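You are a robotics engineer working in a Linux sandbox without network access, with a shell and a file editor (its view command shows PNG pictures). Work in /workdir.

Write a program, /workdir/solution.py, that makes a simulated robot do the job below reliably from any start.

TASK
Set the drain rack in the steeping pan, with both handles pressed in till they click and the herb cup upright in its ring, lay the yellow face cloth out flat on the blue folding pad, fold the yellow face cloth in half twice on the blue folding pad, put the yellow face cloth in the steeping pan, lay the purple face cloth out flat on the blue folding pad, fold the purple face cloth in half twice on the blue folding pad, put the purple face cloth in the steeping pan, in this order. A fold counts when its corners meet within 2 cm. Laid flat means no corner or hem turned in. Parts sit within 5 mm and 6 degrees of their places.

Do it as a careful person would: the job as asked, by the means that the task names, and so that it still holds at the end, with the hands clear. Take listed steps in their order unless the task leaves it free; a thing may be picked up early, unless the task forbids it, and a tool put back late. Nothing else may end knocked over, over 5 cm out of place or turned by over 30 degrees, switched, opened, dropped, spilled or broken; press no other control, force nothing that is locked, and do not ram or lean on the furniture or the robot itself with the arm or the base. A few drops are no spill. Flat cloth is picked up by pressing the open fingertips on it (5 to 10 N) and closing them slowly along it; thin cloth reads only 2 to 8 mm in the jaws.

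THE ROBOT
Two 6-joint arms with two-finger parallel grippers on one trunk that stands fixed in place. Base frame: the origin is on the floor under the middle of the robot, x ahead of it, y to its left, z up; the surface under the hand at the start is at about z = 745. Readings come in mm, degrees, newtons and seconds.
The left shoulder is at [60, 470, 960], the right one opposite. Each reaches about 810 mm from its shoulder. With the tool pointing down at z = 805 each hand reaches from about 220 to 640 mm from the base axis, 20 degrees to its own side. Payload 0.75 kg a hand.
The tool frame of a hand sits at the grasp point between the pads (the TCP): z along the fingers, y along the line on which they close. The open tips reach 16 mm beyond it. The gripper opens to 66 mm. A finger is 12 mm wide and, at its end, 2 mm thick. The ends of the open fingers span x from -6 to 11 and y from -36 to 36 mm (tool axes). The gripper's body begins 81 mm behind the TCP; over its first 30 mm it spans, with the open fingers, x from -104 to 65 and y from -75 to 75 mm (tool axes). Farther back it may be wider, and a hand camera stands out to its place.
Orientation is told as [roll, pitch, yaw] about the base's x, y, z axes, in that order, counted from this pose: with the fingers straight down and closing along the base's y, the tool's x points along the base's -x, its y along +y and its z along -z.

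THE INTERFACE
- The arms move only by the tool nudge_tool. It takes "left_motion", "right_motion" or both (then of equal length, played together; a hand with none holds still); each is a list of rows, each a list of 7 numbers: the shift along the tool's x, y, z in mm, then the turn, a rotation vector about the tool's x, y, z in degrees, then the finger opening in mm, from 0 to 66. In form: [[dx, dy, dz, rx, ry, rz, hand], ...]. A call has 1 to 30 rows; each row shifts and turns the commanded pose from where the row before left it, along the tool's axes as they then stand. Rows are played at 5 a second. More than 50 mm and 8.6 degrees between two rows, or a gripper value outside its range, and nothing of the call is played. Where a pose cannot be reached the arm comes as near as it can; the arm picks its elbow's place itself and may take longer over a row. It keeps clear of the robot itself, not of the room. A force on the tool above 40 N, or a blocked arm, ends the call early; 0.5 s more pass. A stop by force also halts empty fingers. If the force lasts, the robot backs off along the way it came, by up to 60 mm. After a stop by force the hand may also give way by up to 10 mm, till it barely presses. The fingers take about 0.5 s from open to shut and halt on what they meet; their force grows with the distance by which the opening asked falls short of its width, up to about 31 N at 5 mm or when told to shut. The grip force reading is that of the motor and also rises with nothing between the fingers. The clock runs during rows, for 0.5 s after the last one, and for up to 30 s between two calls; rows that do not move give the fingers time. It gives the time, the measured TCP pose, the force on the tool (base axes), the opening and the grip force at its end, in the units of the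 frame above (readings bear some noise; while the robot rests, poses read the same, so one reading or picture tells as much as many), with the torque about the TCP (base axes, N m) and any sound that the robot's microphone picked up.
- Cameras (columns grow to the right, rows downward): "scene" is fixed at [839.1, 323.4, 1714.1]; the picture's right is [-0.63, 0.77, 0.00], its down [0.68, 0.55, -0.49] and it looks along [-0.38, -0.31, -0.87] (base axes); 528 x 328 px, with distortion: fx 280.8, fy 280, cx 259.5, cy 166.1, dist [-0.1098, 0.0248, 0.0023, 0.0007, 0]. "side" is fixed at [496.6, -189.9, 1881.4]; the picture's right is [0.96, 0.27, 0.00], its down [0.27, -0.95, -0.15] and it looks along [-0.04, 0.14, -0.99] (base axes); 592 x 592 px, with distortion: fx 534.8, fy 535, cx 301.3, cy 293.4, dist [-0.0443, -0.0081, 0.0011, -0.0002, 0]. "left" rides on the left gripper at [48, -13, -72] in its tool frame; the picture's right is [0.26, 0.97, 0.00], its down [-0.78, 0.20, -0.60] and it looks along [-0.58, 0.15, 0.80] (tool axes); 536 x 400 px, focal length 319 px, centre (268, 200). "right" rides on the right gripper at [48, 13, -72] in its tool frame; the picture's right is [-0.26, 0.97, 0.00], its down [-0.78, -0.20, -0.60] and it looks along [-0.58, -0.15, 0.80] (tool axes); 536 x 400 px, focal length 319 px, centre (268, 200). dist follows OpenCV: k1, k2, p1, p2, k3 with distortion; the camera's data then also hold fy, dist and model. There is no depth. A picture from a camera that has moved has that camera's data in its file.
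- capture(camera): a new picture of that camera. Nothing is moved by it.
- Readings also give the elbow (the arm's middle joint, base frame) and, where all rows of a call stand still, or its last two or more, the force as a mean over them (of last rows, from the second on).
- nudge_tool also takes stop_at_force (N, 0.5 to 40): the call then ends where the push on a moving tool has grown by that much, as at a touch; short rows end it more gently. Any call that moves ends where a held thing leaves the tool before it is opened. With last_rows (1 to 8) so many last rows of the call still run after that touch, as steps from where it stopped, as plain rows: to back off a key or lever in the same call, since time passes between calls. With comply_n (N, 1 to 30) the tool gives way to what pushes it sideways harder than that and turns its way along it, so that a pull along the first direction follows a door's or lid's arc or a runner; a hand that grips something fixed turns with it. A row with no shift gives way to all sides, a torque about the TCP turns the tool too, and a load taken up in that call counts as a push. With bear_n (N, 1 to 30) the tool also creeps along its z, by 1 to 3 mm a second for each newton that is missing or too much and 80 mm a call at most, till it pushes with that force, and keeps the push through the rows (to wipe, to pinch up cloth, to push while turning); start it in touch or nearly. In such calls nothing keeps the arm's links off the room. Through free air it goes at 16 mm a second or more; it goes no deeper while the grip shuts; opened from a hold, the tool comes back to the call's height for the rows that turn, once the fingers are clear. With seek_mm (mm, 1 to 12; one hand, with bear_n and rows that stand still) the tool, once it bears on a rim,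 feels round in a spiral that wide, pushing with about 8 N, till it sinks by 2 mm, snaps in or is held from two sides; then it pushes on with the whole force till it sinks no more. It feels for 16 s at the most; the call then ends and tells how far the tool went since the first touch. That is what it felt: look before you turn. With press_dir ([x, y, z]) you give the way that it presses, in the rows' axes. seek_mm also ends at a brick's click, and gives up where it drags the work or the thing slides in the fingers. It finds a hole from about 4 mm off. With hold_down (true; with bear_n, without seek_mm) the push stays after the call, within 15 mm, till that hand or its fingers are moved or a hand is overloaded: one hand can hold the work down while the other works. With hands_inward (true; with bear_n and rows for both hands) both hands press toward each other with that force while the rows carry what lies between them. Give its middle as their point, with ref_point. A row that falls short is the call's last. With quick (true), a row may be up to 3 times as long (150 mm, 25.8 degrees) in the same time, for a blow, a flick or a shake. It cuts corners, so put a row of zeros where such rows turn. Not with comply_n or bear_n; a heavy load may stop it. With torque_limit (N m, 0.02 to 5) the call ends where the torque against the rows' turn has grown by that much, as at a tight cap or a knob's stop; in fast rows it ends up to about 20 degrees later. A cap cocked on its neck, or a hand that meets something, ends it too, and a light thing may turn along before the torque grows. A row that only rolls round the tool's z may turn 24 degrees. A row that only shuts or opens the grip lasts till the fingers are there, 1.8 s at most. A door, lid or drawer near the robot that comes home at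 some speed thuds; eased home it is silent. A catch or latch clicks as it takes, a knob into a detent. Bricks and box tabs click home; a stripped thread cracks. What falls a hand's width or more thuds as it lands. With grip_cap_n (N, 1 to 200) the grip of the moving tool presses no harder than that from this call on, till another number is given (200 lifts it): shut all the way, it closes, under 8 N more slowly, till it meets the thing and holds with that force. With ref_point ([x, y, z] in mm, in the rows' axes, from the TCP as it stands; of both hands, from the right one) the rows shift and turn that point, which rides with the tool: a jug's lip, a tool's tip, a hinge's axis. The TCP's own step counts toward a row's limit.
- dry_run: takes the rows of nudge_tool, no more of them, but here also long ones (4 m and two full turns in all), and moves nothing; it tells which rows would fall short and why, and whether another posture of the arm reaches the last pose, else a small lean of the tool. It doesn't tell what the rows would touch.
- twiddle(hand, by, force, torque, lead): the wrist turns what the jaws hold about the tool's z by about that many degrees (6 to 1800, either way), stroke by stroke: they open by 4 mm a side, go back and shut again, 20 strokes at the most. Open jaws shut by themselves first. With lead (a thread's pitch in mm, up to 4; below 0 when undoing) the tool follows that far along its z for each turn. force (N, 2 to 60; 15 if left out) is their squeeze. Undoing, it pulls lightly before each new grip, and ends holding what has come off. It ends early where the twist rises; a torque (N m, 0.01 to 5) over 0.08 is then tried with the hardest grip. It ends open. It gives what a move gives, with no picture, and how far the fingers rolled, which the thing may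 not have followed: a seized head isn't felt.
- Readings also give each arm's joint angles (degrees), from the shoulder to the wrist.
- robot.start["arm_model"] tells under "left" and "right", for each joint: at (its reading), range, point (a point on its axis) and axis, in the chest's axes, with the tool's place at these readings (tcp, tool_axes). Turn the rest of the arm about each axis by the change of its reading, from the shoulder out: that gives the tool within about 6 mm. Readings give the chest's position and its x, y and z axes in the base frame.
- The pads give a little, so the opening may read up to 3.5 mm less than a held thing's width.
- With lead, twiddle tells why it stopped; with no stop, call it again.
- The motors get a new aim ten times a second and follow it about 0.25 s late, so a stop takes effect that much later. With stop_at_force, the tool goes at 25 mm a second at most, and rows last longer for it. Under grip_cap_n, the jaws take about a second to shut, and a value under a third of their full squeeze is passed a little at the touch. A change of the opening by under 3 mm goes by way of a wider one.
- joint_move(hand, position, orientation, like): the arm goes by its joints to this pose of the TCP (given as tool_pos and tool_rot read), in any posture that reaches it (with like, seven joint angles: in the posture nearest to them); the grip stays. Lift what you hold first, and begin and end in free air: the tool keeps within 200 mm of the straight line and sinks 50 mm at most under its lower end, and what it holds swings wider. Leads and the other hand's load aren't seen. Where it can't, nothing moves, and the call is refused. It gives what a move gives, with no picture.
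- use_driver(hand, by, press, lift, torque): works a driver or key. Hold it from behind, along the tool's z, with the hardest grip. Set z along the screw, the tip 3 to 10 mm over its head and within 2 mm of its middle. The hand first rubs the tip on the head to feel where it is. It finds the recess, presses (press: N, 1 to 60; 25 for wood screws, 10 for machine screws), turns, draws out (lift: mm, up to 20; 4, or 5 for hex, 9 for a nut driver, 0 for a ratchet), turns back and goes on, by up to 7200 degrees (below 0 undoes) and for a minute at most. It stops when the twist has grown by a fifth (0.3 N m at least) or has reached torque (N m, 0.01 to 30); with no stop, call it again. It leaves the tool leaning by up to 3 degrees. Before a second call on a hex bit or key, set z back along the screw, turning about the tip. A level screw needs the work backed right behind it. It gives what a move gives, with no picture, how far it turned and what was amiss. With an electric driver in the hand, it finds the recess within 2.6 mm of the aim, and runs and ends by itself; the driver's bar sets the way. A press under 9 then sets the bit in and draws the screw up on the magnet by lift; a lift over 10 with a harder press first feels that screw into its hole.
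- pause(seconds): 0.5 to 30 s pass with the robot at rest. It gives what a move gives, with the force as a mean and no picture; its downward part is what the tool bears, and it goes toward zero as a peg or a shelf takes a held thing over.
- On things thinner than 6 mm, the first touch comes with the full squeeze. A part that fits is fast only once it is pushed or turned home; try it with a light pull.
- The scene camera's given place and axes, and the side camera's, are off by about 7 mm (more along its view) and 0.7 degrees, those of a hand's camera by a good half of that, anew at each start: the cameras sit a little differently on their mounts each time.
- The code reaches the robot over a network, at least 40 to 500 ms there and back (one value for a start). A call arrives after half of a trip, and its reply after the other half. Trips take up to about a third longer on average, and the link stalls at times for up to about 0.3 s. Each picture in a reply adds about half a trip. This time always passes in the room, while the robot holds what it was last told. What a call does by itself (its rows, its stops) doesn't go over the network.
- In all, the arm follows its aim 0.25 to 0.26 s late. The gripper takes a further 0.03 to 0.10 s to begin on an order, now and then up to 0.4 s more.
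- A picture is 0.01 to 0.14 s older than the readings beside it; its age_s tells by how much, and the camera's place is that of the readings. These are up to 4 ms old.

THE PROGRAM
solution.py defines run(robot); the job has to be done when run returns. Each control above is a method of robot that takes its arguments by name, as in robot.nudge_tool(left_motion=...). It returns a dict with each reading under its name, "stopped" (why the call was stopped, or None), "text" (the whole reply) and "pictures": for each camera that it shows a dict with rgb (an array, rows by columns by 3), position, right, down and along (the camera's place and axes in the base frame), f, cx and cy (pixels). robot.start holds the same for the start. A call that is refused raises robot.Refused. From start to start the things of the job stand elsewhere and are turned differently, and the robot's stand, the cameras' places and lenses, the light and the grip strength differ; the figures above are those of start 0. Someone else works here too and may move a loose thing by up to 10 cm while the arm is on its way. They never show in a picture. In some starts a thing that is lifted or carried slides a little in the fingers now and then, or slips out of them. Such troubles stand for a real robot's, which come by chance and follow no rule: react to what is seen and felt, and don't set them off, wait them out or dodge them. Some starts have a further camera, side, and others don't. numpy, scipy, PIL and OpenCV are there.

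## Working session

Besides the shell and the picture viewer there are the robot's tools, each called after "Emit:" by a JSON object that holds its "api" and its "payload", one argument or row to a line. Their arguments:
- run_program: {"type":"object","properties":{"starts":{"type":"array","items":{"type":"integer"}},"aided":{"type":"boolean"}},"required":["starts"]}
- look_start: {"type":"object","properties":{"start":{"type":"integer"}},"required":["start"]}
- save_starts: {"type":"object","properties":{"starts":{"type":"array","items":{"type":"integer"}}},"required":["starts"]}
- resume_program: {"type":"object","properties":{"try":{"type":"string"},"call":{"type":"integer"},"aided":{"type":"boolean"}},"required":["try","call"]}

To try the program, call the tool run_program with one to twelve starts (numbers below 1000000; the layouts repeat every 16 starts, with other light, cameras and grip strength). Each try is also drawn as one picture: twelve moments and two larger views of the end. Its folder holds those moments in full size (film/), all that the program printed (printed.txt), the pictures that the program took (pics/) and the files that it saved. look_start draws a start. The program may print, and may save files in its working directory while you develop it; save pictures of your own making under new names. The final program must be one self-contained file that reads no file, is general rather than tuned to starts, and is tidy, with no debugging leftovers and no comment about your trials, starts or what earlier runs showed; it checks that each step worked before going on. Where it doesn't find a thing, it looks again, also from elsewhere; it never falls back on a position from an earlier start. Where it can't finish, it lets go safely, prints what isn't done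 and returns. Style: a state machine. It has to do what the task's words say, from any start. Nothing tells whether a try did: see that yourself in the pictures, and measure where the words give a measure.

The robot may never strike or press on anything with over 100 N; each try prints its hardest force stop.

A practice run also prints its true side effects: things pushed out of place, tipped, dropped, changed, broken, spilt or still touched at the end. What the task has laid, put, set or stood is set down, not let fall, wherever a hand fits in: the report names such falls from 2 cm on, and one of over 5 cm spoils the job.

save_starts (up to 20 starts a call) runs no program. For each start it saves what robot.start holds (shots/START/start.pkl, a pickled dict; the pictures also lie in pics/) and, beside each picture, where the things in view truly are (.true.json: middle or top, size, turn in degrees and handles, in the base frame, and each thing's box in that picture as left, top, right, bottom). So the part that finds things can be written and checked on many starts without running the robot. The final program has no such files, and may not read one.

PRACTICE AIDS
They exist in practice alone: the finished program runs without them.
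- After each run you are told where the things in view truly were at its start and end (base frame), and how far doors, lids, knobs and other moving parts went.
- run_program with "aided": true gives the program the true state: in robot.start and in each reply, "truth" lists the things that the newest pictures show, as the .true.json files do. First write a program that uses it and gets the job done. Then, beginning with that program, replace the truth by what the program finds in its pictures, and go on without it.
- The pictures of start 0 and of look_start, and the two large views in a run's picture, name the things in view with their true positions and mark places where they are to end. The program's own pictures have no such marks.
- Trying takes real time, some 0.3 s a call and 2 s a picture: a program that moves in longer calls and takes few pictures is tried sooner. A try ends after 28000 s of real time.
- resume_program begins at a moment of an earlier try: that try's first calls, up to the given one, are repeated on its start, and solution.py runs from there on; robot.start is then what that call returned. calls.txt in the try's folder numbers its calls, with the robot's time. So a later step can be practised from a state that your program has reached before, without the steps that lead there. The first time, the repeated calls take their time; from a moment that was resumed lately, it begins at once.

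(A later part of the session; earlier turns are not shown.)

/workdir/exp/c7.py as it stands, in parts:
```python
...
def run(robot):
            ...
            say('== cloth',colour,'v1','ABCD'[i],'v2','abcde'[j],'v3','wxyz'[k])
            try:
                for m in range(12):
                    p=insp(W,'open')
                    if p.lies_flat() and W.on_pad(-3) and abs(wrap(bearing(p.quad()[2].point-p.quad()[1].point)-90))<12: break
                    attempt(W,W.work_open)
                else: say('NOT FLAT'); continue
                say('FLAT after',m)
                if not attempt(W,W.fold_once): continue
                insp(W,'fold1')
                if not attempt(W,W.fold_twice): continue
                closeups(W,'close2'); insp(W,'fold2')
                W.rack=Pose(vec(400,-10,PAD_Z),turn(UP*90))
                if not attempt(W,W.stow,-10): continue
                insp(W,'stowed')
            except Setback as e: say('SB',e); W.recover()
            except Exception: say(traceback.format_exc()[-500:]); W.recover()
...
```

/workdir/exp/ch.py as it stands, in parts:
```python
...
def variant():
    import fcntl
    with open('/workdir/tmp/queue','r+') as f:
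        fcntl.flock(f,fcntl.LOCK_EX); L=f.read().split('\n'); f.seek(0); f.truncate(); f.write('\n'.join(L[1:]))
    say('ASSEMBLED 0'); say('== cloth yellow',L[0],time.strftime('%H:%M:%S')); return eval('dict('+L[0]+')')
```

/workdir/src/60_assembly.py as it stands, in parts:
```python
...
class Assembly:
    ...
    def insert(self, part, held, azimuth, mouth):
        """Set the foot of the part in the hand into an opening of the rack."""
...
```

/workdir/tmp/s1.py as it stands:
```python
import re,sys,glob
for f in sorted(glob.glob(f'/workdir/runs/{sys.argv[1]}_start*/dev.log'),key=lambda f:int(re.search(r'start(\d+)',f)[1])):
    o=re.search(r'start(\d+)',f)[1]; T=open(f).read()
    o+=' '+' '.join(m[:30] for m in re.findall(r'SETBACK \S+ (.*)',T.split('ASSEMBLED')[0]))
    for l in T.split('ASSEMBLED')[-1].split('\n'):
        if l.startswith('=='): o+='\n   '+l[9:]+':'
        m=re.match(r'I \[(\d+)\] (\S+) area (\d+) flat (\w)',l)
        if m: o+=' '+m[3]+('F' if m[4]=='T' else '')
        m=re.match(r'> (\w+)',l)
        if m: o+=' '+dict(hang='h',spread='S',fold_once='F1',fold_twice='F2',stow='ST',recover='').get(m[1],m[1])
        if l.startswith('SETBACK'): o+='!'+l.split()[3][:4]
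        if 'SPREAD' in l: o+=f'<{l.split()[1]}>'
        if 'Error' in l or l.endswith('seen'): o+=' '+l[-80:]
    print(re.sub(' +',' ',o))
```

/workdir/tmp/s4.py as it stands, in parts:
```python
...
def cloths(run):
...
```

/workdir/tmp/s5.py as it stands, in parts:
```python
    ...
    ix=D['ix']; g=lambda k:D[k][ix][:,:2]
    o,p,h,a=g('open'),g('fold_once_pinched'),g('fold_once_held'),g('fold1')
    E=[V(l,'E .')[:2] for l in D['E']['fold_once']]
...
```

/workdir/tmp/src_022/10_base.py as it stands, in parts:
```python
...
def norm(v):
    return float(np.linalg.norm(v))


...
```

Emit:
{"api": "run_program", "payload": {
  "starts": [48,49,50,51,52,53,54,55,56,57,58,59],
  "aided": true
}}

```text
start 48: the program ran to its end; ended at 1609 s after 834 calls; force stops 4, the hardest at 47 N; side effects: yellow cloth is still touched; picture: runs/024_start48/film.png
truly, at the start (base frame, mm): drain rack middle [526.0, 46.0, 765.0], turned -60.0 degrees; herb cup middle [312.0, -481.0, 774.0], turned 107.0 degrees; lifting handle middle [356.0, -207.0, 778.0], turned 152.0 degrees; lifting handle middle [312.0, -378.0, 778.0], turned 94.0 degrees; face cloth middle [409.0, 358.0, 769.0], its own corners [[385.0, 430.0, 748.0], [337.0, 342.0, 749.0], [484.0, 290.0, 748.0], [389.0, 449.0, 789.0]], 25% lying open; blue folding pad top [495.0, 5.0, 749.0], turned 90.0 degrees; pan top [545.0, -330.0, 749.0], turned -90.0 degrees; face cloth middle [676.0, 386.0, 767.0], its own corners [[699.0, 387.0, 748.0], [670.0, 303.0, 784.0], [753.0, 466.0, 748.0], [652.0, 498.0, 748.0]], 33% lying open
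truly, at the end (base frame, mm): drain rack middle [546.0, -330.0, 765.0], turned -90.0 degrees; herb cup middle [430.0, -397.0, 787.0], turned 100.0 degrees; lifting handle middle [426.0, -330.0, 797.0], turned 161.0 degrees; lifting handle middle [666.0, -330.0, 797.0], turned 47.0 degrees; face cloth middle [481.0, 164.0, 780.0], its own corners [[451.0, 288.0, 756.0], [470.0, 254.0, 748.0], [495.0, 12.0, 752.0], [539.0, 36.0, 752.0]], 36% lying open; blue folding pad top [495.0, 5.0, 749.0], turned 90.0 degrees; pan top [545.0, -330.0, 749.0], turned -90.0 degrees; face cloth middle [676.0, 386.0, 767.0], its own corners [[699.0, 387.0, 748.0], [670.0, 303.0, 784.0], [753.0, 466.0, 748.0], [652.0, 498.0, 748.0]], 33% lying open; steeping pan middle [545.0, -330.0, 770.0], turned -90.0 degrees

start 49: the program ran to its end; ended at 1564 s after 785 calls; force stops 1, the hardest at 41 N; side effects: none; picture: runs/024_start49/film.png
truly, at the start (base frame, mm): drain rack middle [525.0, -59.0, 765.0], turned 135.0 degrees; herb cup middle [299.0, -431.0, 774.0], turned -85.0 degrees; lifting handle middle [353.0, -553.0, 778.0], turned 76.0 degrees; lifting handle middle [313.0, -20.0, 782.0], turned -112.0 degrees; face cloth middle [333.0, 266.0, 768.0], its own corners [[323.0, 336.0, 748.0], [282.0, 244.0, 748.0], [408.0, 188.0, 748.0], [339.0, 369.0, 763.0]], 25% lying open; blue folding pad top [445.0, -45.0, 749.0], turned 90.0 degrees; pan top [495.0, -380.0, 749.0], turned -90.0 degrees; face cloth middle [550.0, 310.0, 767.0], its own corners [[584.0, 310.0, 749.0], [512.0, 231.0, 748.0], [556.0, 408.0, 777.0], [545.0, 449.0, 751.0]], 26% lying open; steeping pan middle [495.0, -380.0, 770.0], turned -90.0 degrees
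truly, at the end (base frame, mm): drain rack middle [495.0, -379.0, 765.0], turned 91.0 degrees; herb cup middle [610.0, -312.0, 787.0], turned -97.0 degrees; lifting handle middle [615.0, -378.0, 797.0], turned 82.0 degrees; lifting handle middle [375.0, -381.0, 797.0], turned -173.0 degrees; face cloth middle [463.0, 61.0, 766.0], its own corners [[500.0, 108.0, 752.0], [468.0, -11.0, 752.0], [379.0, -25.0, 752.0], [489.0, 139.0, 769.0]], 29% lying open; blue folding pad top [445.0, -45.0, 749.0], turned 90.0 degrees; pan top [496.0, -380.0, 749.0], turned 90.0 degrees; face cloth middle [434.0, -21.0, 762.0], its own corners [[292.0, -157.0, 756.0], [568.0, -153.0, 759.0], [546.0, 115.0, 752.0], [306.0, 116.0, 754.0]], 93% lying open; steeping pan middle [496.0, -380.0, 770.0], turned -90.0 degrees

start 50: the program ran to its end; ended at 1507 s after 646 calls; force stops 1, the hardest at 44 N; side effects: none; picture: runs/024_start50/film.png
truly, at the start (base frame, mm): drain rack middle [459.0, 98.0, 765.0], turned -29.0 degrees; herb cup middle [327.0, -447.0, 774.0], turned -171.0 degrees; lifting handle middle [333.0, -128.0, 782.0], turned 121.0 degrees; lifting handle middle [465.0, -129.0, 782.0], turned 109.0 degrees; face cloth middle [320.0, 406.0, 769.0], its own corners [[282.0, 462.0, 748.0], [261.0, 360.0, 752.0], [402.0, 369.0, 748.0], [250.0, 465.0, 748.0]], 25% lying open; blue folding pad top [445.0, 55.0, 749.0], turned 90.0 degrees; pan top [495.0, -280.0, 749.0], turned -90.0 degrees; face cloth middle [538.0, 433.0, 767.0], its own corners [[571.0, 429.0, 748.0], [490.0, 358.0, 750.0], [550.0, 529.0, 776.0], [559.0, 572.0, 751.0]], 26% lying open; steeping pan middle [495.0, -280.0, 770.0], turned -90.0 degrees
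truly, at the end (base frame, mm): drain rack middle [494.0, -279.0, 765.0], turned -90.0 degrees; herb cup middle [379.0, -345.0, 787.0], turned -144.0 degrees; lifting handle middle [614.0, -279.0, 797.0], turned 54.0 degrees; lifting handle middle [374.0, -280.0, 797.0], turned 22.0 degrees; face cloth middle [430.0, 59.0, 752.0], its own corners [[558.0, 204.0, 752.0], [296.0, 190.0, 766.0], [297.0, -82.0, 759.0], [571.0, -74.0, 752.0]], 99% lying open; blue folding pad top [445.0, 55.0, 749.0], turned 90.0 degrees; pan top [494.0, -279.0, 749.0], turned -89.0 degrees; face cloth middle [538.0, 433.0, 767.0], its own corners [[571.0, 429.0, 748.0], [490.0, 358.0, 750.0], [550.0, 529.0, 776.0], [559.0, 572.0, 751.0]], 26% lying open; steeping pan middle [494.0, -279.0, 770.0], turned -89.0 degrees

start 51: the program ran to its end; ended at 1541 s after 702 calls; force stops 2, the hardest at 48 N; side effects: none; picture: runs/024_start51/film.png
truly, at the start (base frame, mm): drain rack middle [528.0, -43.0, 765.0], turned 170.0 degrees; herb cup middle [307.0, -530.0, 774.0], turned -162.0 degrees; lifting handle middle [338.0, -245.0, 782.0], turned 118.0 degrees; lifting handle middle [365.0, -58.0, 782.0], turned 112.0 degrees; face cloth middle [376.0, 252.0, 770.0], its own corners [[358.0, 321.0, 748.0], [312.0, 230.0, 750.0], [460.0, 172.0, 748.0], [334.0, 346.0, 763.0]], 23% lying open; blue folding pad top [445.0, -95.0, 749.0], turned 90.0 degrees; pan top [495.0, -430.0, 749.0], turned -90.0 degrees; face cloth middle [582.0, 292.0, 768.0], its own corners [[616.0, 292.0, 748.0], [555.0, 207.0, 751.0], [561.0, 385.0, 776.0], [568.0, 432.0, 752.0]], 25% lying open; steeping pan middle [495.0, -430.0, 770.0], turned -90.0 degrees
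truly, at the end (base frame, mm): drain rack middle [495.0, -429.0, 765.0], turned 91.0 degrees; herb cup middle [610.0, -362.0, 787.0], turned 154.0 degrees; lifting handle middle [615.0, -428.0, 797.0], turned 84.0 degrees; lifting handle middle [375.0, -430.0, 797.0], turned 13.0 degrees; face cloth middle [360.0, 289.0, 769.0], its own corners [[358.0, 349.0, 748.0], [285.0, 270.0, 753.0], [434.0, 261.0, 748.0], [317.0, 379.0, 748.0]], 23% lying open; blue folding pad top [445.0, -95.0, 749.0], turned 90.0 degrees; pan top [496.0, -430.0, 749.0], turned 90.0 degrees; face cloth middle [391.0, 13.0, 761.0], its own corners [[316.0, -45.0, 760.0], [320.0, -69.0, 754.0], [310.0, -7.0, 760.0], [311.0, -11.0, 755.0]], 30% lying open

start 52: the program ran to its end; ended at 1300 s after 654 calls; force stops 9, the hardest at 51 N; side effects: none; picture: runs/024_start52/film.png
truly, at the start (base frame, mm): drain rack middle [541.0, 38.0, 763.0], turned 91.0 degrees; herb cup middle [281.0, -345.0, 774.0], turned 6.0 degrees; lifting handle middle [325.0, -45.0, 782.0], turned 17.0 degrees; lifting handle middle [394.0, -106.0, 782.0], turned 43.0 degrees; face cloth middle [352.0, 362.0, 770.0], its own corners [[312.0, 420.0, 748.0], [305.0, 314.0, 748.0], [451.0, 307.0, 748.0], [314.0, 449.0, 779.0]], 27% lying open; blue folding pad top [445.0, 55.0, 749.0], turned 90.0 degrees; pan top [495.0, -280.0, 749.0], turned -90.0 degrees; face cloth middle [590.0, 467.0, 766.0], its own corners [[614.0, 468.0, 748.0], [577.0, 385.0, 783.0], [680.0, 530.0, 748.0], [572.0, 582.0, 748.0]], 33% lying open; steeping pan middle [495.0, -280.0, 770.0], turned -90.0 degrees
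truly, at the end (base frame, mm): drain rack middle [499.0, -280.0, 765.0], turned 90.0 degrees; herb cup middle [615.0, -214.0, 787.0], turned -19.0 degrees; lifting handle middle [619.0, -280.0, 797.0], turned -23.0 degrees; lifting handle middle [379.0, -280.0, 797.0], turned 49.0 degrees; face cloth middle [391.0, -11.0, 762.0], its own corners [[345.0, -88.0, 752.0], [326.0, -65.0, 752.0], [324.0, -69.0, 765.0], [322.0, -84.0, 756.0]], 27% lying open; blue folding pad top [445.0, 55.0, 749.0], turned 90.0 degrees; pan top [497.0, -280.0, 749.0], turned 90.0 degrees; face cloth middle [590.0, 467.0, 766.0], its own corners [[614.0, 468.0, 748.0], [577.0, 385.0, 783.0], [680.0, 530.0, 748.0], [572.0, 582.0, 748.0]], 33% lying open; steeping pan middle [497.0, -280.0, 770.0], turned -90.0 degrees

start 53: the program ran to its end; ended at 1459 s after 613 calls; force stops 2, the hardest at 45 N; side effects: none; picture: runs/024_start53/film.png
truly, at the start (base frame, mm): drain rack middle [495.0, -19.0, 765.0], turned -170.0 degrees; herb cup middle [335.0, -359.0, 774.0], turned 25.0 degrees; lifting handle middle [437.0, -506.0, 778.0], turned -41.0 degrees; lifting handle middle [319.0, -211.0, 778.0], turned 40.0 degrees; face cloth middle [377.0, 390.0, 770.0], its own corners [[334.0, 445.0, 748.0], [365.0, 339.0, 748.0], [476.0, 351.0, 751.0], [317.0, 459.0, 752.0]], 26% lying open; blue folding pad top [495.0, 5.0, 749.0], turned 90.0 degrees; pan top [545.0, -330.0, 749.0], turned -90.0 degrees; face cloth middle [692.0, 393.0, 765.0], its own corners [[720.0, 381.0, 748.0], [682.0, 298.0, 784.0], [776.0, 480.0, 748.0], [682.0, 503.0, 748.0]], 34% lying open; steeping pan middle [545.0, -330.0, 770.0], turned -90.0 degrees
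truly, at the end (base frame, mm): drain rack middle [547.0, -329.0, 765.0], turned 90.0 degrees; herb cup middle [663.0, -262.0, 787.0], turned -28.0 degrees; lifting handle middle [667.0, -329.0, 797.0], turned -53.0 degrees; lifting handle middle [427.0, -329.0, 797.0], turned -68.0 degrees; face cloth middle [369.0, 392.0, 768.0], its own corners [[333.0, 446.0, 748.0], [352.0, 339.0, 748.0], [476.0, 352.0, 751.0], [311.0, 462.0, 748.0]], 27% lying open; blue folding pad top [495.0, 5.0, 749.0], turned 90.0 degrees; pan top [546.0, -330.0, 749.0], turned 90.0 degrees; face cloth middle [417.0, 152.0, 769.0], its own corners [[469.0, 241.0, 777.0], [371.0, 21.0, 787.0], [448.0, 173.0, 788.0], [482.0, 78.0, 753.0]], 29% lying open; steeping pan middle [546.0, -330.0, 770.0], turned -90.0 degrees

start 54: the program ran to its end; ended at 1558 s after 696 calls; force stops 1, the hardest at 40 N; side effects: none; picture: runs/024_start54/film.png
truly, at the start (base frame, mm): drain rack middle [514.0, 58.0, 765.0], turned 53.0 degrees; herb cup middle [340.0, -361.0, 774.0], turned -153.0 degrees; lifting handle middle [316.0, -169.0, 782.0], turned 50.0 degrees; lifting handle middle [431.0, -162.0, 782.0], turned 131.0 degrees; face cloth middle [421.0, 380.0, 768.0], its own corners [[400.0, 448.0, 748.0], [368.0, 348.0, 748.0], [508.0, 316.0, 748.0], [401.0, 476.0, 766.0]], 26% lying open; blue folding pad top [495.0, 5.0, 749.0], turned 90.0 degrees; pan top [545.0, -330.0, 749.0], turned -90.0 degrees; face cloth middle [614.0, 414.0, 764.0], its own corners [[645.0, 408.0, 748.0], [569.0, 334.0, 748.0], [660.0, 512.0, 771.0], [641.0, 532.0, 748.0]], 27% lying open
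truly, at the end (base frame, mm): drain rack middle [550.0, -330.0, 765.0], turned 90.0 degrees; herb cup middle [666.0, -264.0, 787.0], turned -156.0 degrees; lifting handle middle [670.0, -330.0, 797.0], turned -17.0 degrees; lifting handle middle [430.0, -331.0, 797.0], turned 158.0 degrees; face cloth middle [401.0, -7.0, 763.0], its own corners [[358.0, -67.0, 786.0], [347.0, -82.0, 756.0], [332.0, -73.0, 756.0], [338.0, -69.0, 752.0]], 27% lying open; blue folding pad top [495.0, 5.0, 749.0], turned 90.0 degrees; pan top [548.0, -330.0, 749.0], turned 90.0 degrees; face cloth middle [614.0, 414.0, 764.0], its own corners [[645.0, 408.0, 748.0], [569.0, 334.0, 748.0], [660.0, 512.0, 771.0], [641.0, 532.0, 748.0]], 27% lying open

start 55: the program ran to its end; ended at 1267 s after 571 calls; force stops 3, the hardest at 44 N; side effects: none; picture: runs/024_start55/film.png
truly, at the start (base frame, mm): drain rack middle [542.0, 1.0, 765.0], turned -56.0 degrees; herb cup middle [356.0, -447.0, 774.0], turned 145.0 degrees; lifting handle middle [340.0, -242.0, 781.0], turned -90.0 degrees; lifting handle middle [301.0, -358.0, 778.0], turned -45.0 degrees; face cloth middle [395.0, 323.0, 771.0], its own corners [[347.0, 375.0, 748.0], [371.0, 263.0, 748.0], [494.0, 292.0, 750.0], [337.0, 398.0, 757.0]], 25% lying open; blue folding pad top [495.0, 5.0, 749.0], turned 90.0 degrees; pan top [545.0, -330.0, 749.0], turned -90.0 degrees; face cloth middle [654.0, 362.0, 767.0], its own corners [[685.0, 356.0, 748.0], [606.0, 287.0, 748.0], [660.0, 458.0, 774.0], [672.0, 504.0, 748.0]], 26% lying open; steeping pan middle [545.0, -330.0, 770.0], turned -90.0 degrees
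truly, at the end (base frame, mm): drain rack middle [548.0, -330.0, 765.0], turned -90.0 degrees; herb cup middle [433.0, -397.0, 787.0], turned 142.0 degrees; lifting handle middle [428.0, -331.0, 797.0], turned -116.0 degrees; lifting handle middle [668.0, -330.0, 797.0], turned -97.0 degrees; face cloth middle [474.0, 154.0, 757.0], its own corners [[521.0, -13.0, 752.0], [451.0, 143.0, 772.0], [464.0, 315.0, 748.0], [452.0, 62.0, 752.0]], 46% lying open; blue folding pad top [495.0, 5.0, 749.0], turned 90.0 degrees; pan top [547.0, -330.0, 749.0], turned -90.0 degrees; face cloth middle [448.0, 177.0, 772.0], its own corners [[395.0, 287.0, 773.0], [475.0, 107.0, 769.0], [368.0, 6.0, 760.0], [551.0, 149.0, 787.0]], 45% lying open; steeping pan middle [547.0, -330.0, 770.0], turned -90.0 degrees

start 56: the program ran to its end; ended at 1433 s after 647 calls; force stops 1, the hardest at 40 N; side effects: none; picture: runs/024_start56/film.png
truly, at the start (base frame, mm): drain rack middle [463.0, 12.0, 765.0], turned 60.0 degrees; herb cup middle [293.0, -409.0, 774.0], turned 89.0 degrees; lifting handle middle [401.0, -191.0, 782.0], turned -95.0 degrees; lifting handle middle [306.0, -200.0, 782.0], turned -43.0 degrees; face cloth middle [339.0, 313.0, 770.0], its own corners [[289.0, 364.0, 748.0], [301.0, 255.0, 748.0], [436.0, 289.0, 748.0], [285.0, 394.0, 771.0]], 26% lying open; blue folding pad top [445.0, -45.0, 749.0], turned 90.0 degrees; pan top [495.0, -380.0, 749.0], turned -90.0 degrees; face cloth middle [634.0, 342.0, 767.0], its own corners [[657.0, 325.0, 748.0], [570.0, 283.0, 753.0], [753.0, 373.0, 748.0], [680.0, 447.0, 748.0]], 32% lying open; steeping pan middle [495.0, -380.0, 770.0], turned -90.0 degrees
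truly, at the end (base frame, mm): drain rack middle [498.0, -380.0, 765.0], turned 90.0 degrees; herb cup middle [615.0, -313.0, 787.0], turned 93.0 degrees; lifting handle middle [378.0, -381.0, 797.0], turned -63.0 degrees; lifting handle middle [618.0, -380.0, 797.0], turned -86.0 degrees; face cloth middle [404.0, -1.0, 762.0], its own corners [[346.0, -56.0, 769.0], [349.0, -37.0, 752.0], [344.0, -82.0, 752.0], [331.0, -73.0, 752.0]], 29% lying open; blue folding pad top [445.0, -45.0, 749.0], turned 90.0 degrees; pan top [497.0, -380.0, 749.0], turned 90.0 degrees; face cloth middle [634.0, 342.0, 767.0], its own corners [[657.0, 325.0, 748.0], [570.0, 283.0, 753.0], [753.0, 373.0, 748.0], [680.0, 447.0, 748.0]], 32% lying open

start 57: the program ran to its end; ended at 1346 s after 600 calls; force stops 2, the hardest at 50 N; side effects: none; picture: runs/024_start57/film.png
truly, at the start (base frame, mm): drain rack middle [571.0, 18.0, 765.0], turned 62.0 degrees; herb cup middle [338.0, -388.0, 774.0], turned 169.0 degrees; lifting handle middle [314.0, -289.0, 778.0], turned 95.0 degrees; lifting handle middle [348.0, -80.0, 782.0], turned -83.0 degrees; face cloth middle [391.0, 384.0, 770.0], its own corners [[364.0, 448.0, 748.0], [351.0, 344.0, 748.0], [475.0, 318.0, 749.0], [362.0, 477.0, 775.0]], 25% lying open; blue folding pad top [495.0, 5.0, 749.0], turned 90.0 degrees; pan top [545.0, -330.0, 749.0], turned -90.0 degrees; face cloth middle [653.0, 368.0, 765.0], its own corners [[678.0, 359.0, 748.0], [592.0, 303.0, 763.0], [766.0, 412.0, 748.0], [663.0, 517.0, 748.0]], 37% lying open; steeping pan middle [545.0, -330.0, 770.0], turned -90.0 degrees
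truly, at the end (base frame, mm): drain rack middle [546.0, -330.0, 765.0], turned 90.0 degrees; herb cup middle [662.0, -263.0, 787.0], turned 171.0 degrees; lifting handle middle [666.0, -330.0, 797.0], turned 33.0 degrees; lifting handle middle [426.0, -330.0, 797.0], turned -24.0 degrees; face cloth middle [465.0, 150.0, 763.0], its own corners [[585.0, 216.0, 748.0], [441.0, 51.0, 757.0], [440.0, 170.0, 761.0], [608.0, 140.0, 758.0]], 45% lying open; blue folding pad top [495.0, 5.0, 749.0], turned 90.0 degrees; pan top [545.0, -330.0, 749.0], turned 90.0 degrees; face cloth middle [473.0, 8.0, 752.0], its own corners [[327.0, -117.0, 752.0], [341.0, 157.0, 755.0], [615.0, 141.0, 752.0], [602.0, -137.0, 761.0]], 100% lying open; steeping pan middle [545.0, -330.0, 770.0], turned -90.0 degrees

start 58: the program ran to its end; ended at 1452 s after 683 calls; force stops 2, the hardest at 57 N; side effects: none; picture: runs/024_start58/film.png
truly, at the start (base frame, mm): drain rack middle [490.0, 86.0, 765.0], turned -64.0 degrees; herb cup middle [290.0, -399.0, 774.0], turned -92.0 degrees; lifting handle middle [418.0, -122.0, 782.0], turned 97.0 degrees; lifting handle middle [276.0, -317.0, 778.0], turned 0.0 degrees; face cloth middle [334.0, 428.0, 767.0], its own corners [[317.0, 503.0, 748.0], [275.0, 410.0, 748.0], [410.0, 365.0, 748.0], [375.0, 509.0, 774.0]], 27% lying open; blue folding pad top [445.0, 55.0, 749.0], turned 90.0 degrees; pan top [495.0, -280.0, 749.0], turned -90.0 degrees; face cloth middle [527.0, 419.0, 765.0], its own corners [[560.0, 419.0, 750.0], [487.0, 339.0, 748.0], [606.0, 483.0, 791.0], [517.0, 561.0, 752.0]], 30% lying open; steeping pan middle [495.0, -280.0, 770.0], turned -90.0 degrees
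truly, at the end (base frame, mm): drain rack middle [498.0, -278.0, 765.0], turned -91.0 degrees; herb cup middle [382.0, -342.0, 787.0], turned -119.0 degrees; lifting handle middle [378.0, -276.0, 797.0], turned 53.0 degrees; lifting handle middle [618.0, -279.0, 797.0], turned 14.0 degrees; face cloth middle [416.0, 53.0, 760.0], its own corners [[538.0, -88.0, 752.0], [271.0, -69.0, 752.0], [317.0, 202.0, 759.0], [552.0, 186.0, 757.0]], 94% lying open; blue folding pad top [445.0, 55.0, 749.0], turned 90.0 degrees; pan top [496.0, -278.0, 749.0], turned -91.0 degrees; face cloth middle [409.0, 153.0, 766.0], its own corners [[399.0, 16.0, 761.0], [459.0, 151.0, 776.0], [405.0, 198.0, 752.0], [444.0, 189.0, 752.0]], 29% lying open; steeping pan middle [496.0, -278.0, 770.0], turned -91.0 degrees

start 59: the program ran to its end; ended at 1489 s after 630 calls; force stops 1, the hardest at 40 N; side effects: yellow cloth on the floor; picture: runs/024_start59/film.png
truly, at the start (base frame, mm): drain rack middle [531.0, 6.0, 765.0], turned -77.0 degrees; herb cup middle [291.0, -415.0, 774.0], turned -80.0 degrees; lifting handle middle [300.0, -499.0, 778.0], turned -178.0 degrees; lifting handle middle [310.0, -92.0, 782.0], turned 87.0 degrees; face cloth middle [366.0, 316.0, 768.0], its own corners [[355.0, 387.0, 748.0], [311.0, 295.0, 748.0], [446.0, 229.0, 748.0], [363.0, 413.0, 760.0]], 26% lying open; blue folding pad top [445.0, 5.0, 749.0], turned 90.0 degrees; pan top [495.0, -330.0, 749.0], turned -90.0 degrees; face cloth middle [570.0, 427.0, 762.0], its own corners [[590.0, 400.0, 748.0], [517.0, 340.0, 769.0], [690.0, 421.0, 748.0], [605.0, 543.0, 748.0]], 41% lying open
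truly, at the end (base frame, mm): drain rack middle [497.0, -330.0, 765.0], turned -90.0 degrees; herb cup middle [381.0, -396.0, 787.0], turned -21.0 degrees; lifting handle middle [617.0, -330.0, 797.0], turned 173.0 degrees; lifting handle middle [377.0, -330.0, 797.0], turned 70.0 degrees; face cloth middle [208.0, 186.0, 20.0], its own corners [[331.0, 257.0, 6.0], [74.0, 236.0, 16.0], [118.0, 216.0, 41.0], [238.0, 63.0, 3.0]], 38% lying open; blue folding pad top [445.0, 5.0, 749.0], turned 90.0 degrees; pan top [496.0, -331.0, 749.0], turned -90.0 degrees; face cloth middle [373.0, 1.0, 768.0], its own corners [[299.0, 3.0, 792.0], [322.0, -74.0, 759.0], [312.0, 112.0, 753.0], [343.0, -63.0, 764.0]], 25% lying open
```

```bash
cd /workdir; python3 tmp/s1.py 024 | cut -c1-260; cat runs/024_start*/dev.log | grep -E "^SETBACK|Error|^SB|NOT FLAT" | sort | uniq -c
```

```text
48 
 yellow v1 B v2 e v3 x: 25 h 37 h 56 S 62 S 98F F1 51 F2 27<33> ST 26
 yellow v1 C v2 a v3 y: 26 h 38 h 41 h 58 S 48 S 98F F1 51 F2 26<29> ST 25
 yellow v1 D v2 b v3 z: 25 h 40 h 51 S 63 S 96F F1 48 F2 25<21> ST 27
 yellow v1 A v2 c v3 w: 27 h 40 h 47 h 54 S 67 S 97F F1 51 F2 27<29> ST 26
 yellow v1 B v2 d v3 x: 26 h 23 h 11 h 9 h 9 h 9 h 8 h 8 h 8 h 8 h 8 h 8 h
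49 the rack was moved
 purple v1 C v2 a v3 x: 29 h 52 S 60 S 100F F1 54 F2 29<36> ST 28
 purple v1 D v2 b v3 y: 28 h 40 h 41 h 42 S 41 h 40 S 96 S!pinc 95 S!pinc 97 S 99 S 100 S 101 S
 purple v1 A v2 c v3 z: 104 S 104 S 102 S 103 S 103 S 104 S 104 S 103 S 105 S 103 S 103 S 102 S
 purple v1 B v2 d v3 w: 101 S 103 S 103 S 102 S 102 S 99 S 99 S 97 S 97 S 94 S 98 S 97 S
50 
 yellow v1 D v2 b v3 x: 24 h 31 h 45 S 86 S 97F F1 47 F2 26<30> ST 26
 yellow v1 A v2 c v3 y: 26 h 32 h 51 S 82 S 99F F1 49 F2 25<26> ST 23
 yellow v1 B v2 d v3 z: 23 h!pinc 22 h 30 h 51 S 62 S 99 S 99 S 98 S 98 S 98 S 98 S 98 S
 yellow v1 C v2 e v3 w: 98 S 98 S 98 S 98 S 97 S 98 S 98 S 98 S 99 S 99 S 98 S 98 S
51 
 purple v1 A v2 c v3 x: 31 h 42 S 48 S 51 S 99F F1 49 F2 27<212> ST 31
 purple v1 B v2 d v3 y: 31 h 27 h 18 h 45 S 52 S 52 S 52 S 53 h 42 S 34 h 38 S 81 S
 purple v1 C v2 e v3 z: 97 S 101 S 102F F1 50 F2 27<189> ST 27
 purple v1 D v2 a v3 w: 27 h 42 h 31 S 75 S 101 S 100F F1 50 F2 27<173> ST 26
 purple v1 A v2 b v3 x: 26 h 29 h 55 S 96 S 100F F1 49 F2 27<166> ST 30
52 
 yellow v1 B v2 d v3 y: 27 h 50 S 64 S 98F F1 49 F2 25<21> ST 24
 yellow v1 C v2 e v3 z: 24 h 25 h 44 S 69 S 97 S 98F F1 44 F2 28<52> ST 31
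 yellow v1 D v2 a v3 w: 31 h 47 S 54 S 99F F1 50 F2 25<45> ST 26
 yellow v1 A v2 b v3 x: 25 h 47 S 50 S 48 S 50 h 42 h 40 S 33 h 40 h 45 h 56 S 75 S
 yellow v1 B v2 c v3 y: 97F F1 50 F2 24<29> ST 25
53 the herb cup was moved
 purple v1 C v2 e v3 y: 32 h 47 S 93 S 99 S 99 S 96 S 100F F1 50 F2 27<19> ST 25
 purple v1 D v2 a v3 z: 25 h 30 h 31 S 39 h 54 S 95 S 99 S 98 S 101F F1 50 F2 26<185> ST 23
 purple v1 A v2 b v3 w: 23 h 27 h 38 h 37 h 39 h 38 h 51 S 47 S 44 S 44 h 26 h 33 h
54 
 yellow v1 D v2 a v3 y: 25 h 50 S 77 S 99F F1 50 F2 27<24> ST 25
 yellow v1 A v2 b v3 z: 25 h 32 h 34 S 62 S 98F F1 49 F2 26<24> ST 29
 yellow v1 B v2 c v3 w: 29 h 23 h 42 h 48 S 85 S 99F F1 49 F2 25<21> ST 22
 yellow v1 C v2 d v3 x: 22 h 36 h!pinc 36 h 41 h 46 S 97F F1 44 F2 28<202> ST 32
 yellow v1 D v2 e v3 y: 32 h 31 h 44 S 80 S 99F F1 49 F2 25<31> ST 25
55 
 purple v1 A v2 b v3 y: 30 h 44 S 72 S 41 h!pinc 40 h 36 S!pinc 36 h 44 S 52 S 51 S 52 S 98 S
 purple v1 B v2 c v3 z: 99 S 100 S 43 h 56 S 63 S 99 S 90 S!pinc 89 S 95 S 82 S 101 S 99 S!pinc 
 purple v1 C v2 d v3 w: 100 S!pinc 99 S!pinc 98 S 97 S 97 S 97 S 97 S 96 S 96 S 95 S 41 h 8 h
56 
 yellow v1 B v2 c v3 z: 25 h 38 S 72 S 97F F1 50 F2 26<20> ST 29
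 yellow v1 C v2 d v3 w: 29 h 41 h 44 S 55 S 98F F1 43 F2 23<51> ST 19
 yellow v1 D v2 e v3 x: 19 h 31 h 44 S 98F F1 46 F2 23<52> ST 21
 yellow v1 A v2 a v3 y: 21 h 20 h 52 S 49 S 97F F1 49 F2 26<22> ST 26
 yellow v1 B v2 b v3 z: 26 h 29 h 47 S 97F F1 52 F2 27<31> ST 28
57 
 purple v1 C v2 d v3 z: 35 h 76 S 72 S 99F S 100F F1 50 F2 27<217> ST 25
 purple v1 D v2 e v3 w: 25 h 44 S 74 S 100 S!pinc 99 S 92 S 84 S 85 S 84 S 82 S 80 S 103 S
 purple v1 A v2 a v3 x: 102 S 103 S 104 S 103 S 104 S 102 S 104 S 103 S 103 S 101 S 101 S 101 S
58 
 yellow v1 D v2 e v3 z: 26 h 52 S 50 S 97F F1 50 F2 26<36> ST!pinc 
 yellow v1 A v2 a v3 w: 26 h 30 h 43 S 74 S 97F F1 49 F2 26<43> ST 24
 yellow v1 B v2 b v3 x: 24 h 32 h 52 S 49 S 68 S 70 S 97 S 35 h 51 S 49 S 95 S 94 S
 yellow v1 C v2 c v3 y: 91 S 92 S 91 S 92 S 89 S 92 S 92 S 91 S 91 S 92 S 91 S 92 S!pinc 
59 
 purple v1 A v2 a v3 z: 38 h 53 S 57 S 91 S 94 S 93 S 94 S 92 S 91 S 91 S 93 S 94 S
 purple v1 B v2 b v3 w: 94 S 94 S 93 S 93 S 93 S 93 S 93 S 95 S 94 S 96 S 96 S 96 S
 purple v1 C v2 c v3 x: 94 S 96 S 97 S 98 S 97 S 100 S 99 S 100 S 99 S 100 S 100 S 99F F1 50 F2 30<257> ST 23
     18 NOT FLAT
      1 SETBACK fit_cup the herb cup was moved
      1 SETBACK fit_handle the rack was moved
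      3 SETBACK hang the pinch caught no cloth
      9 SETBACK spread the pinch caught no cloth
      1 SETBACK stow the pinch caught no cloth
```

```bash
cd /workdir; ./py tmp/s4.py 024 | sed 's/flat ne//; s/hems //' | cut -c1-170
```

```text
48y B e x (334,-115) 272,277 sk-12 |F1 R[-15,-8] L[-20,-13] |fo [-17,0 0,-9 15,9] <33> |st [-17,-5 -1,-14 9,3] <27> jaws 3.8,8.8
48y C a y (328,-122) 273,277 sk-20 |F1 R[-7,-5] L[-16,-9] |fo [-7,0 9,-10 21,8] <29> |st [-21,-14 -10,-28 2,-17] <29> jaws 4.3,12.5
48y D b z (323,-99) 267,279 sk-14 |F1 R[3,-5] L[0,-5] |fo [3,2 18,-12 20,5] <21> |st [39,-54 20,-59 18,-43] <66> jaws 3.7,6.7
48y A c w (307,-117) 264,279 sk+14 |F1 R[-18,-5] L[-19,-6] |fo [-18,1 -10,-6 10,9] <29> |st [-17,-4 -13,-14 7,0] <24> jaws 5.6,13.4
49p C a x (289,-160) 269,279 sk+1 |F1 R[-21,-2] L[-28,-8] |fo [-25,8 -18,4 2,32] <36> |st [-26,-2 -17,0 -55,129] <140> jaws 4.2,7.3
50y D b x (285,-56) 274,275 sk+0 |F1 R[70,-8] L[41,-11] |fo [-7,-5 -10,15 8,22] <30> |st [-21,-12 -19,-6 -39,132] <145> jaws 4.8,6.9
50y A c y (293,-89) 273,274 sk+3 |F1 R[3,5] L[-2,3] |fo [2,7 9,-5 8,21] <26> |st [-9,-3 -3,-17 -7,3] <20> jaws 3.8,9.9
51p A c x (307,240) 123,133 sk+18 |F1 R[151,-41] L[33,-31] |fo [153,-41 51,92 18,123] <212> |st [153,-41 51,92 18,123] <212> jaws 4.6,5.3
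51p C e z (288,265) 110,112 sk+30 |F1 R[159,-29] L[39,-27] |fo [159,-29 69,83 30,110] <189> |st [159,-29 69,83 30,110] <189> jaws 3.8,6.3
51p D a w (285,270) 107,101 sk+34 |F1 R[150,-22] L[38,-28] |fo [150,-22 72,79 34,107] <173> |st [150,-22 72,79 34,107] <173> jaws 5.3,7.9
51p A b x (285,270) 109,88 sk+32 |F1 R[149,-9] L[41,-30] |fo [149,-9 73,79 32,109] <166> |st [149,-9 73,79 32,109] <166> jaws 4.1,4.1
52y B d y (297,-60) 273,277 sk-3 |F1 R[9,-12] L[0,-15] |fo [6,1 7,-6 0,14] <21> |st [3,-2 3,-8 -7,9] <19> jaws 4.0,13.0
52y C e z (297,-85) 271,278 sk-2 |F1 R[44,4] L[31,-3] |fo [-26,4 -41,18 -23,47] <52> |st [-2,52 12,4 20,134] <135> jaws 3.9,2.5
52y D a w (293,-64) 274,277 sk+4 |F1 R[-7,-11] L[-23,-20] |fo [-4,-5 15,-5 39,11] <45> |st [-10,-12 8,-12 27,10] <43> jaws 4.6,11.7
52y B c y (294,-82) 269,276 sk-25 |F1 R[23,-13] L[-4,-15] |fo [20,-5 -6,1 -1,15] <29> |st [19,-23 -4,-19 -2,-4] <29> jaws 3.8,9.4
53p C e y (336,-126) 270,278 sk-3 |F1 R[4,-8] L[-1,-7] |fo [6,-4 14,-7 7,11] <19> |st [-13,-5 -8,-19 -17,-2] <20> jaws 3.9,8.8
53p D a z (333,446) 17,22 sk-22 |F1 R[20,-107] L[155,-102] |fo [20,-107 133,-85 -22,17] <185> |st [20,-107 133,-85 -22,17] <185> jaws 3.9,6.8
54y D a y (326,-124) 274,279 sk+1 |F1 R[5,-1] L[9,-8] |fo [9,7 16,0 3,21] <24> |st [6,2 14,-9 -1,13] <26> jaws 5.4,9.5
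54y A b z (326,-114) 272,273 sk-6 |F1 R[15,-8] L[-2,-7] |fo [13,-4 17,-10 10,13] <24> |st [23,-54 22,-69 10,-44] <72> jaws 3.7,6.2
54y B c w (326,-123) 273,278 sk+6 |F1 R[7,-6] L[-3,-5] |fo [7,7 11,-14 17,7] <21> |st [5,0 9,-23 6,-5] <24> jaws 4.1,8.5
54y C d x (330,-109) 266,274 sk-17 |F1 R[44,11] L[48,4] |fo [0,42 41,-21 -47,161] <202> |st [-22,111 48,1 13,149] <152> jaws 4.5,2.6
54y D e y (324,-123) 271,278 sk-1 |F1 R[-5,-4] L[-18,-13] |fo [-3,-3 14,-10 27,8] <31> |st [-6,-4 9,-13 20,2] <26> jaws 3.8,13.3
56y B c z (293,-156) 271,275 sk-11 |F1 R[22,-11] L[-5,-12] |fo [20,-3 14,-11 14,4] <20> |st [36,-69 29,-70 26,-49] <77> jaws 4.2,6.0
56y C d w (297,-163) 274,278 sk-14 |F1 R[44,2] L[46,-1] |fo [42,8 35,-19 11,27] <51> |st [-14,16 -10,-10 -44,8] <44> jaws 6.4,10.6
56y D e x (301,-153) 269,277 sk-35 |F1 R[38,0] L[56,0] |fo [-9,0 43,-6 -5,15] <52> |st [-35,-1 6,3 -38,14] <45> jaws 3.6,8.1
56y A a y (294,-166) 271,278 sk+3 |F1 R[-7,-1] L[5,-4] |fo [-7,1 10,-14 3,2] <22> |st [-20,-11 -2,-26 -15,-10] <26> jaws 9.2,8.1
56y B b z (292,-146) 271,277 sk-1 |F1 R[-11,-4] L[-24,-7] |fo [-11,0 -1,-3 17,14] <31> |st [-5,-45 -18,-36 -3,-19] <45> jaws 4.9,7.8
57p C d z (348,345) 123,159 sk-2 |F1 R[121,-56] L[18,-20] |fo [121,-56 16,103 -2,123] <217> |st [121,-56 16,103 -2,123] <217> jaws 3.8,5.4
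58y D e z (273,-67) 269,275 sk+8 |F1 R[7,-11] L[-30,-14] |fo [7,-8 9,0 35,11] <36> jaws 4.1,0.2
58y A a w (279,-76) 269,277 sk+9 |F1 R[-6,3] L[-29,3] |fo [-8,8 -1,7 27,34] <43> |st [-13,8 -5,5 24,40] <48> jaws 10.3,9.0
59p C c x (118,216) 20,194 sk-44 |F1 R[120,-153] L[257,21] |fo [120,-153 213,41 -44,20] <257> |st [120,-153 213,41 -44,20] <257> jaws 2.6,4.6
```

```bash
cd /workdir; cat > tmp/s9.py <<'E'
import sys; sys.path.insert(0,'/workdir/tmp')
from s4 import *
I=lambda v:str(np.round(v).astype(int).tolist()).replace(' ','')
for D in cloths(sys.argv[1]):
    ix=D['ix']; o=D['open'][ix]
    if abs(np.linalg.norm(o[0]-o[3])-275)>20: continue
    p,h,f=[D[k][ix] for k in('fold_once_pinched','fold_once_held','fold1')]; Q=D['Q']['open']; off=np.median((o[:,:2]-Q),0)
    s=f"{D['s']} {D['head'].split()[2]}"
    for side,b,t in(('r',0,1),('l',3,2)):
        P=[l for l in D['P']['fold_once'] if l.split()[1]==side][-1]; E=[l for l in D['E']['fold_once'] if l.split()[1]==side][-1]
        tip=np.array(eval(re.search(r'\[.*?\]',E)[0])); tip[:2]+=off
        sk=re.search(r'skew (\d+) roll (\d+)',P); 
        s+=f" |{side} sk{sk[1]:>2} r{sk[2]:>2} j{P.split()[-1]} z{int(o[b,2])-752:<2} vis{o[b,0]-Q[b][0]-off[0]:+.0f} slide{p[b,0]-o[b,0]:+.0f},{h[b,0]-p[b,0]:+.0f},{f[b,0]-h[b,0]:+.0f} tipz{tip[2]-749:.0f} held{I(h[t]-tip)} land{I((f[t]-tip)[:2])} z{f[t,2]-752:.0f}"
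    print(s)
E
./py tmp/s9.py 024
```

```text
48 B |r sk40 r12 j2.8 z0  vis-1 slide+3,+0,+0 tipz22 held[0,0,7] land[-45,-13] z0 |l sk20 r12 j4.7 z4  vis-2 slide+3,+0,-1 tipz21 held[0,6,-3] land[-53,9] z9
48 C |r sk40 r15 j4.8 z4  vis-0 slide+6,+0,+0 tipz25 held[3,-4,1] land[-33,-23] z12 |l sk15 r15 j2.3 z0  vis-0 slide+0,+0,+0 tipz21 held[-2,2,8] land[-49,1] z-4
48 D |r sk30 r 5 j2.3 z8  vis+1 slide+6,+1,-2 tipz18 held[-1,-7,8] land[-25,-17] z7 |l sk 5 r 5 j2.3 z10 vis-1 slide+2,+0,-1 tipz17 held[-2,13,0] land[-35,18] z16
48 A |r sk20 r12 j3.9 z4  vis-1 slide+4,+0,+0 tipz22 held[-1,-11,9] land[-47,-22] z9 |l sk30 r12 j1.8 z14 vis-1 slide+2,-2,-4 tipz22 held[-4,2,5] land[-56,4] z0
49 C |r sk15 r15 j3.6 z0  vis+0 slide+5,+0,+0 tipz26 held[2,-12,3] land[-48,-16] z10 |l sk25 r15 j2.7 z12 vis-2 slide+2,+0,-2 tipz25 held[0,8,-2] land[-63,10] z7
50 D |r sk25 r 5 j2.7 z6  vis+2 slide+5,+1,-1 tipz14 held[4,-13,4] land[40,-19] z11 |l sk 0 r 5 j2.3 z2  vis-1 slide+5,+0,+0 tipz21 held[-2,13,12] land[7,16] z22
50 A |r sk35 r12 j1.8 z0  vis+2 slide+2,+0,+0 tipz19 held[2,-7,6] land[-24,-9] z11 |l sk15 r12 j1.9 z10 vis+0 slide+0,+0,-2 tipz21 held[1,5,6] land[-37,14] z12
52 B |r sk35 r12 j3.0 z9  vis-1 slide+0,+0,-2 tipz19 held[2,-10,2] land[-26,-17] z13 |l sk 5 r12 j2.4 z8  vis+0 slide+0,+0,-1 tipz20 held[-2,14,0] land[-34,8] z10
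52 C |r sk30 r15 j4.8 z11 vis+0 slide+7,+0,+0 tipz24 held[3,-7,0] land[19,-12] z12 |l sk10 r15 j4.4 z9  vis-0 slide+6,+0,+0 tipz24 held[1,11,-2] land[4,12] z26
52 D |r sk25 r 5 j3.2 z8  vis-1 slide+14,+0,-2 tipz18 held[4,-9,3] land[-30,-23] z12 |l sk 0 r 5 j2.5 z0  vis+1 slide+10,+0,+0 tipz17 held[-2,0,13] land[-46,4] z1
52 B |r sk40 r12 j2.8 z1  vis-0 slide+0,+0,+0 tipz20 held[0,-6,7] land[-10,-19] z6 |l sk 0 r12 j2.9 z5  vis-2 slide+0,+0,+0 tipz20 held[-2,19,4] land[-39,10] z5
53 C |r sk40 r15 j2.3 z11 vis+4 slide+0,+0,-3 tipz25 held[0,-4,7] land[-28,-17] z8 |l sk35 r15 j3.2 z13 vis+1 slide+0,+1,-2 tipz24 held[-1,3,0] land[-32,-2] z15
54 D |r sk30 r 5 j3.4 z8  vis-2 slide+8,+0,-1 tipz19 held[-2,-7,15] land[-25,-15] z9 |l sk20 r 5 j4.7 z7  vis+1 slide+7,+0,-2 tipz14 held[3,10,-1] land[-16,16] z17
54 A |r sk40 r12 j2.7 z7  vis-2 slide+0,+0,+0 tipz20 held[2,-15,8] land[-16,-26] z12 |l sk15 r12 j2.3 z3  vis+2 slide+0,+0,+0 tipz20 held[0,14,4] land[-35,9] z8
54 B |r sk30 r12 j2.1 z12 vis-2 slide+0,+0,-3 tipz21 held[1,-6,7] land[-28,-13] z9 |l sk35 r12 j2.5 z5  vis-0 slide+3,+0,-1 tipz19 held[1,6,6] land[-33,15] z5
54 C |r sk40 r15 j2.7 z2  vis-1 slide+0,+0,+0 tipz25 held[-2,-1,14] land[14,-2] z29 |l sk15 r15 j3.4 z6  vis+1 slide+4,+0,+0 tipz24 held[-1,13,5] land[19,18] z25
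54 D |r sk25 r 5 j2.8 z11 vis+0 slide+3,+2,-2 tipz19 held[-3,-12,14] land[-32,-15] z15 |l sk20 r 5 j3.8 z5  vis-0 slide+8,+0,-1 tipz19 held[1,12,3] land[-45,16] z16
56 B |r sk20 r12 j3.4 z6  vis-3 slide+0,+0,+0 tipz21 held[1,-13,8] land[-14,-21] z5 |l sk10 r12 j2.7 z6  vis-1 slide+0,+0,+0 tipz19 held[-2,4,6] land[-41,6] z4
56 C |r sk20 r15 j3.5 z8  vis-1 slide+3,+1,-1 tipz26 held[3,-12,6] land[15,-15] z12 |l sk15 r15 j3.6 z0  vis-3 slide+1,+0,+0 tipz26 held[0,13,3] land[12,14] z17
56 D |r sk20 r 5 j3.9 z8  vis+0 slide+11,+0,+0 tipz18 held[3,-14,6] land[15,-18] z13 |l sk 0 r 5 j3.9 z0  vis-4 slide+3,-1,+1 tipz14 held[-3,16,1] land[18,18] z14
56 A |r sk10 r12 j3.4 z0  vis-2 slide+4,+0,+0 tipz22 held[1,-14,6] land[-39,-16] z12 |l sk30 r12 j2.7 z4  vis-4 slide+1,+1,+0 tipz19 held[-2,1,4] land[-31,8] z9
56 B |r sk10 r12 j3.8 z0  vis+0 slide+3,+0,+0 tipz20 held[2,-16,6] land[-42,-15] z7 |l sk20 r12 j2.3 z3  vis-0 slide+3,+0,+0 tipz20 held[2,9,-1] land[-51,11] z7
58 D |r sk20 r 5 j2.6 z0  vis-3 slide+9,+0,+0 tipz24 held[-1,-14,8] land[-24,-25] z12 |l sk 0 r 5 j2.8 z11 vis+2 slide+18,-2,+1 tipz18 held[-4,10,21] land[-44,16] z0
58 A |r sk20 r12 j3.4 z1  vis-2 slide+0,+1,-1 tipz18 held[-2,-13,6] land[-41,-7] z5 |l sk 0 r 5 j3.8 z7  vis-0 slide+20,+0,-2 tipz18 held[-2,11,14] land[-42,22] z3
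```

```bash
cd /workdir; for s in 49 50 57 58 59; do echo == $s; grep -A1 "^I .* open area \(9[0-9]\|10[0-9]\)" runs/024_start$s/dev.log | grep -v "^--" | tail -12 | head -4 | sed -E 's/, /,/g; s/\],\[/ /g' | cut -c1-150; done; grep pad runs/024_start5[089]/dev.log
```

```text
== 49
I [697] open area 99 flat False unseen 0 [[282,-160 561,-166 564,132 302,109]] [8,8,0,8]
  C  [[483,107,752 512,-11,752 379,-25,752 486,142,767]] sides [121,133,198,38] open 0.3 top 798.0
I [711] open area 97 flat False unseen 0 [[302,-162 577,-151 551,150 304,110]] [8,8,6,8]
  C  [[485,109,752 507,-10,752 379,-26,752 487,141,767]] sides [121,128,199,35] open 0.29 top 801.0
== 50
I [579] open area 98 flat False unseen 0 [[301,-85 575,-85 566,199 304,185]] [8,7,7,8]
  C  [[559,201,752 296,188,767 295,-84,758 569,-76,752]] sides [263,272,274,277] open 0.99 top 767.0
I [592] open area 98 flat False unseen 0 [[304,-81 568,-93 574,193 305,193]] [5,7,7,8]
  C  [[295,194,761 567,192,752 564,-86,752 297,-78,765]] sides [272,278,267,272] open 0.99 top 765.0
== 57
I [521] open area 104 flat False unseen 0 [[334,-116 609,-124 646,182 334,154]] [7,9,4,8]
  C  [[518,198,751 573,56,752 336,175,752 597,167,758]] sides [152,265,261,85] open 0.38 top 781.0
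I [532] open area 103 flat False unseen 0 [[334,-115 611,-126 643,181 339,154]] [8,8,5,9]
  C  [[518,198,751 573,56,752 336,175,752 597,167,758]] sides [152,265,261,85] open 0.38 top 781.0
== 58
I [609] open area 92 flat False unseen 0 [[299,-75 568,-54 539,217 297,197]] [7,9,8,8]
  C  [[297,-74,762 569,-61,755 543,216,752 298,197,757]] sides [272,278,245,271] open 0.95 top 793.0
I [623] open area 91 flat False unseen 0 [[281,-73 546,-86 547,189 302,193]] [8,7,9,9]
  C  [[548,-90,752 278,-78,752 302,194,760 550,187,755]] sides [270,273,248,277] open 0.95 top 795.0
== 59
I [519] open area 99 flat False unseen 0 [[301,-121 573,-122 567,161 303,150]] [7,7,8,6]
  C  [[331,257,6 74,236,16 118,216,41 238,63,3]] sides [258,54,198,215] open 0.38 top 58.0
I [530] open area 100 flat False unseen 0 [[299,-119 569,-130 573,158 300,153]] [7,6,7,8]
  C  [[331,257,6 74,236,16 118,216,41 238,63,3]] sides [258,54,198,215] open 0.38 top 58.0
runs/024_start50/dev.log:pad [451.0, 51.6, 749.0]
runs/024_start58/dev.log:pad [442.5, 58.5, 749.0]
runs/024_start59/dev.log:pad [449.0, 7.0, 749.0]
```

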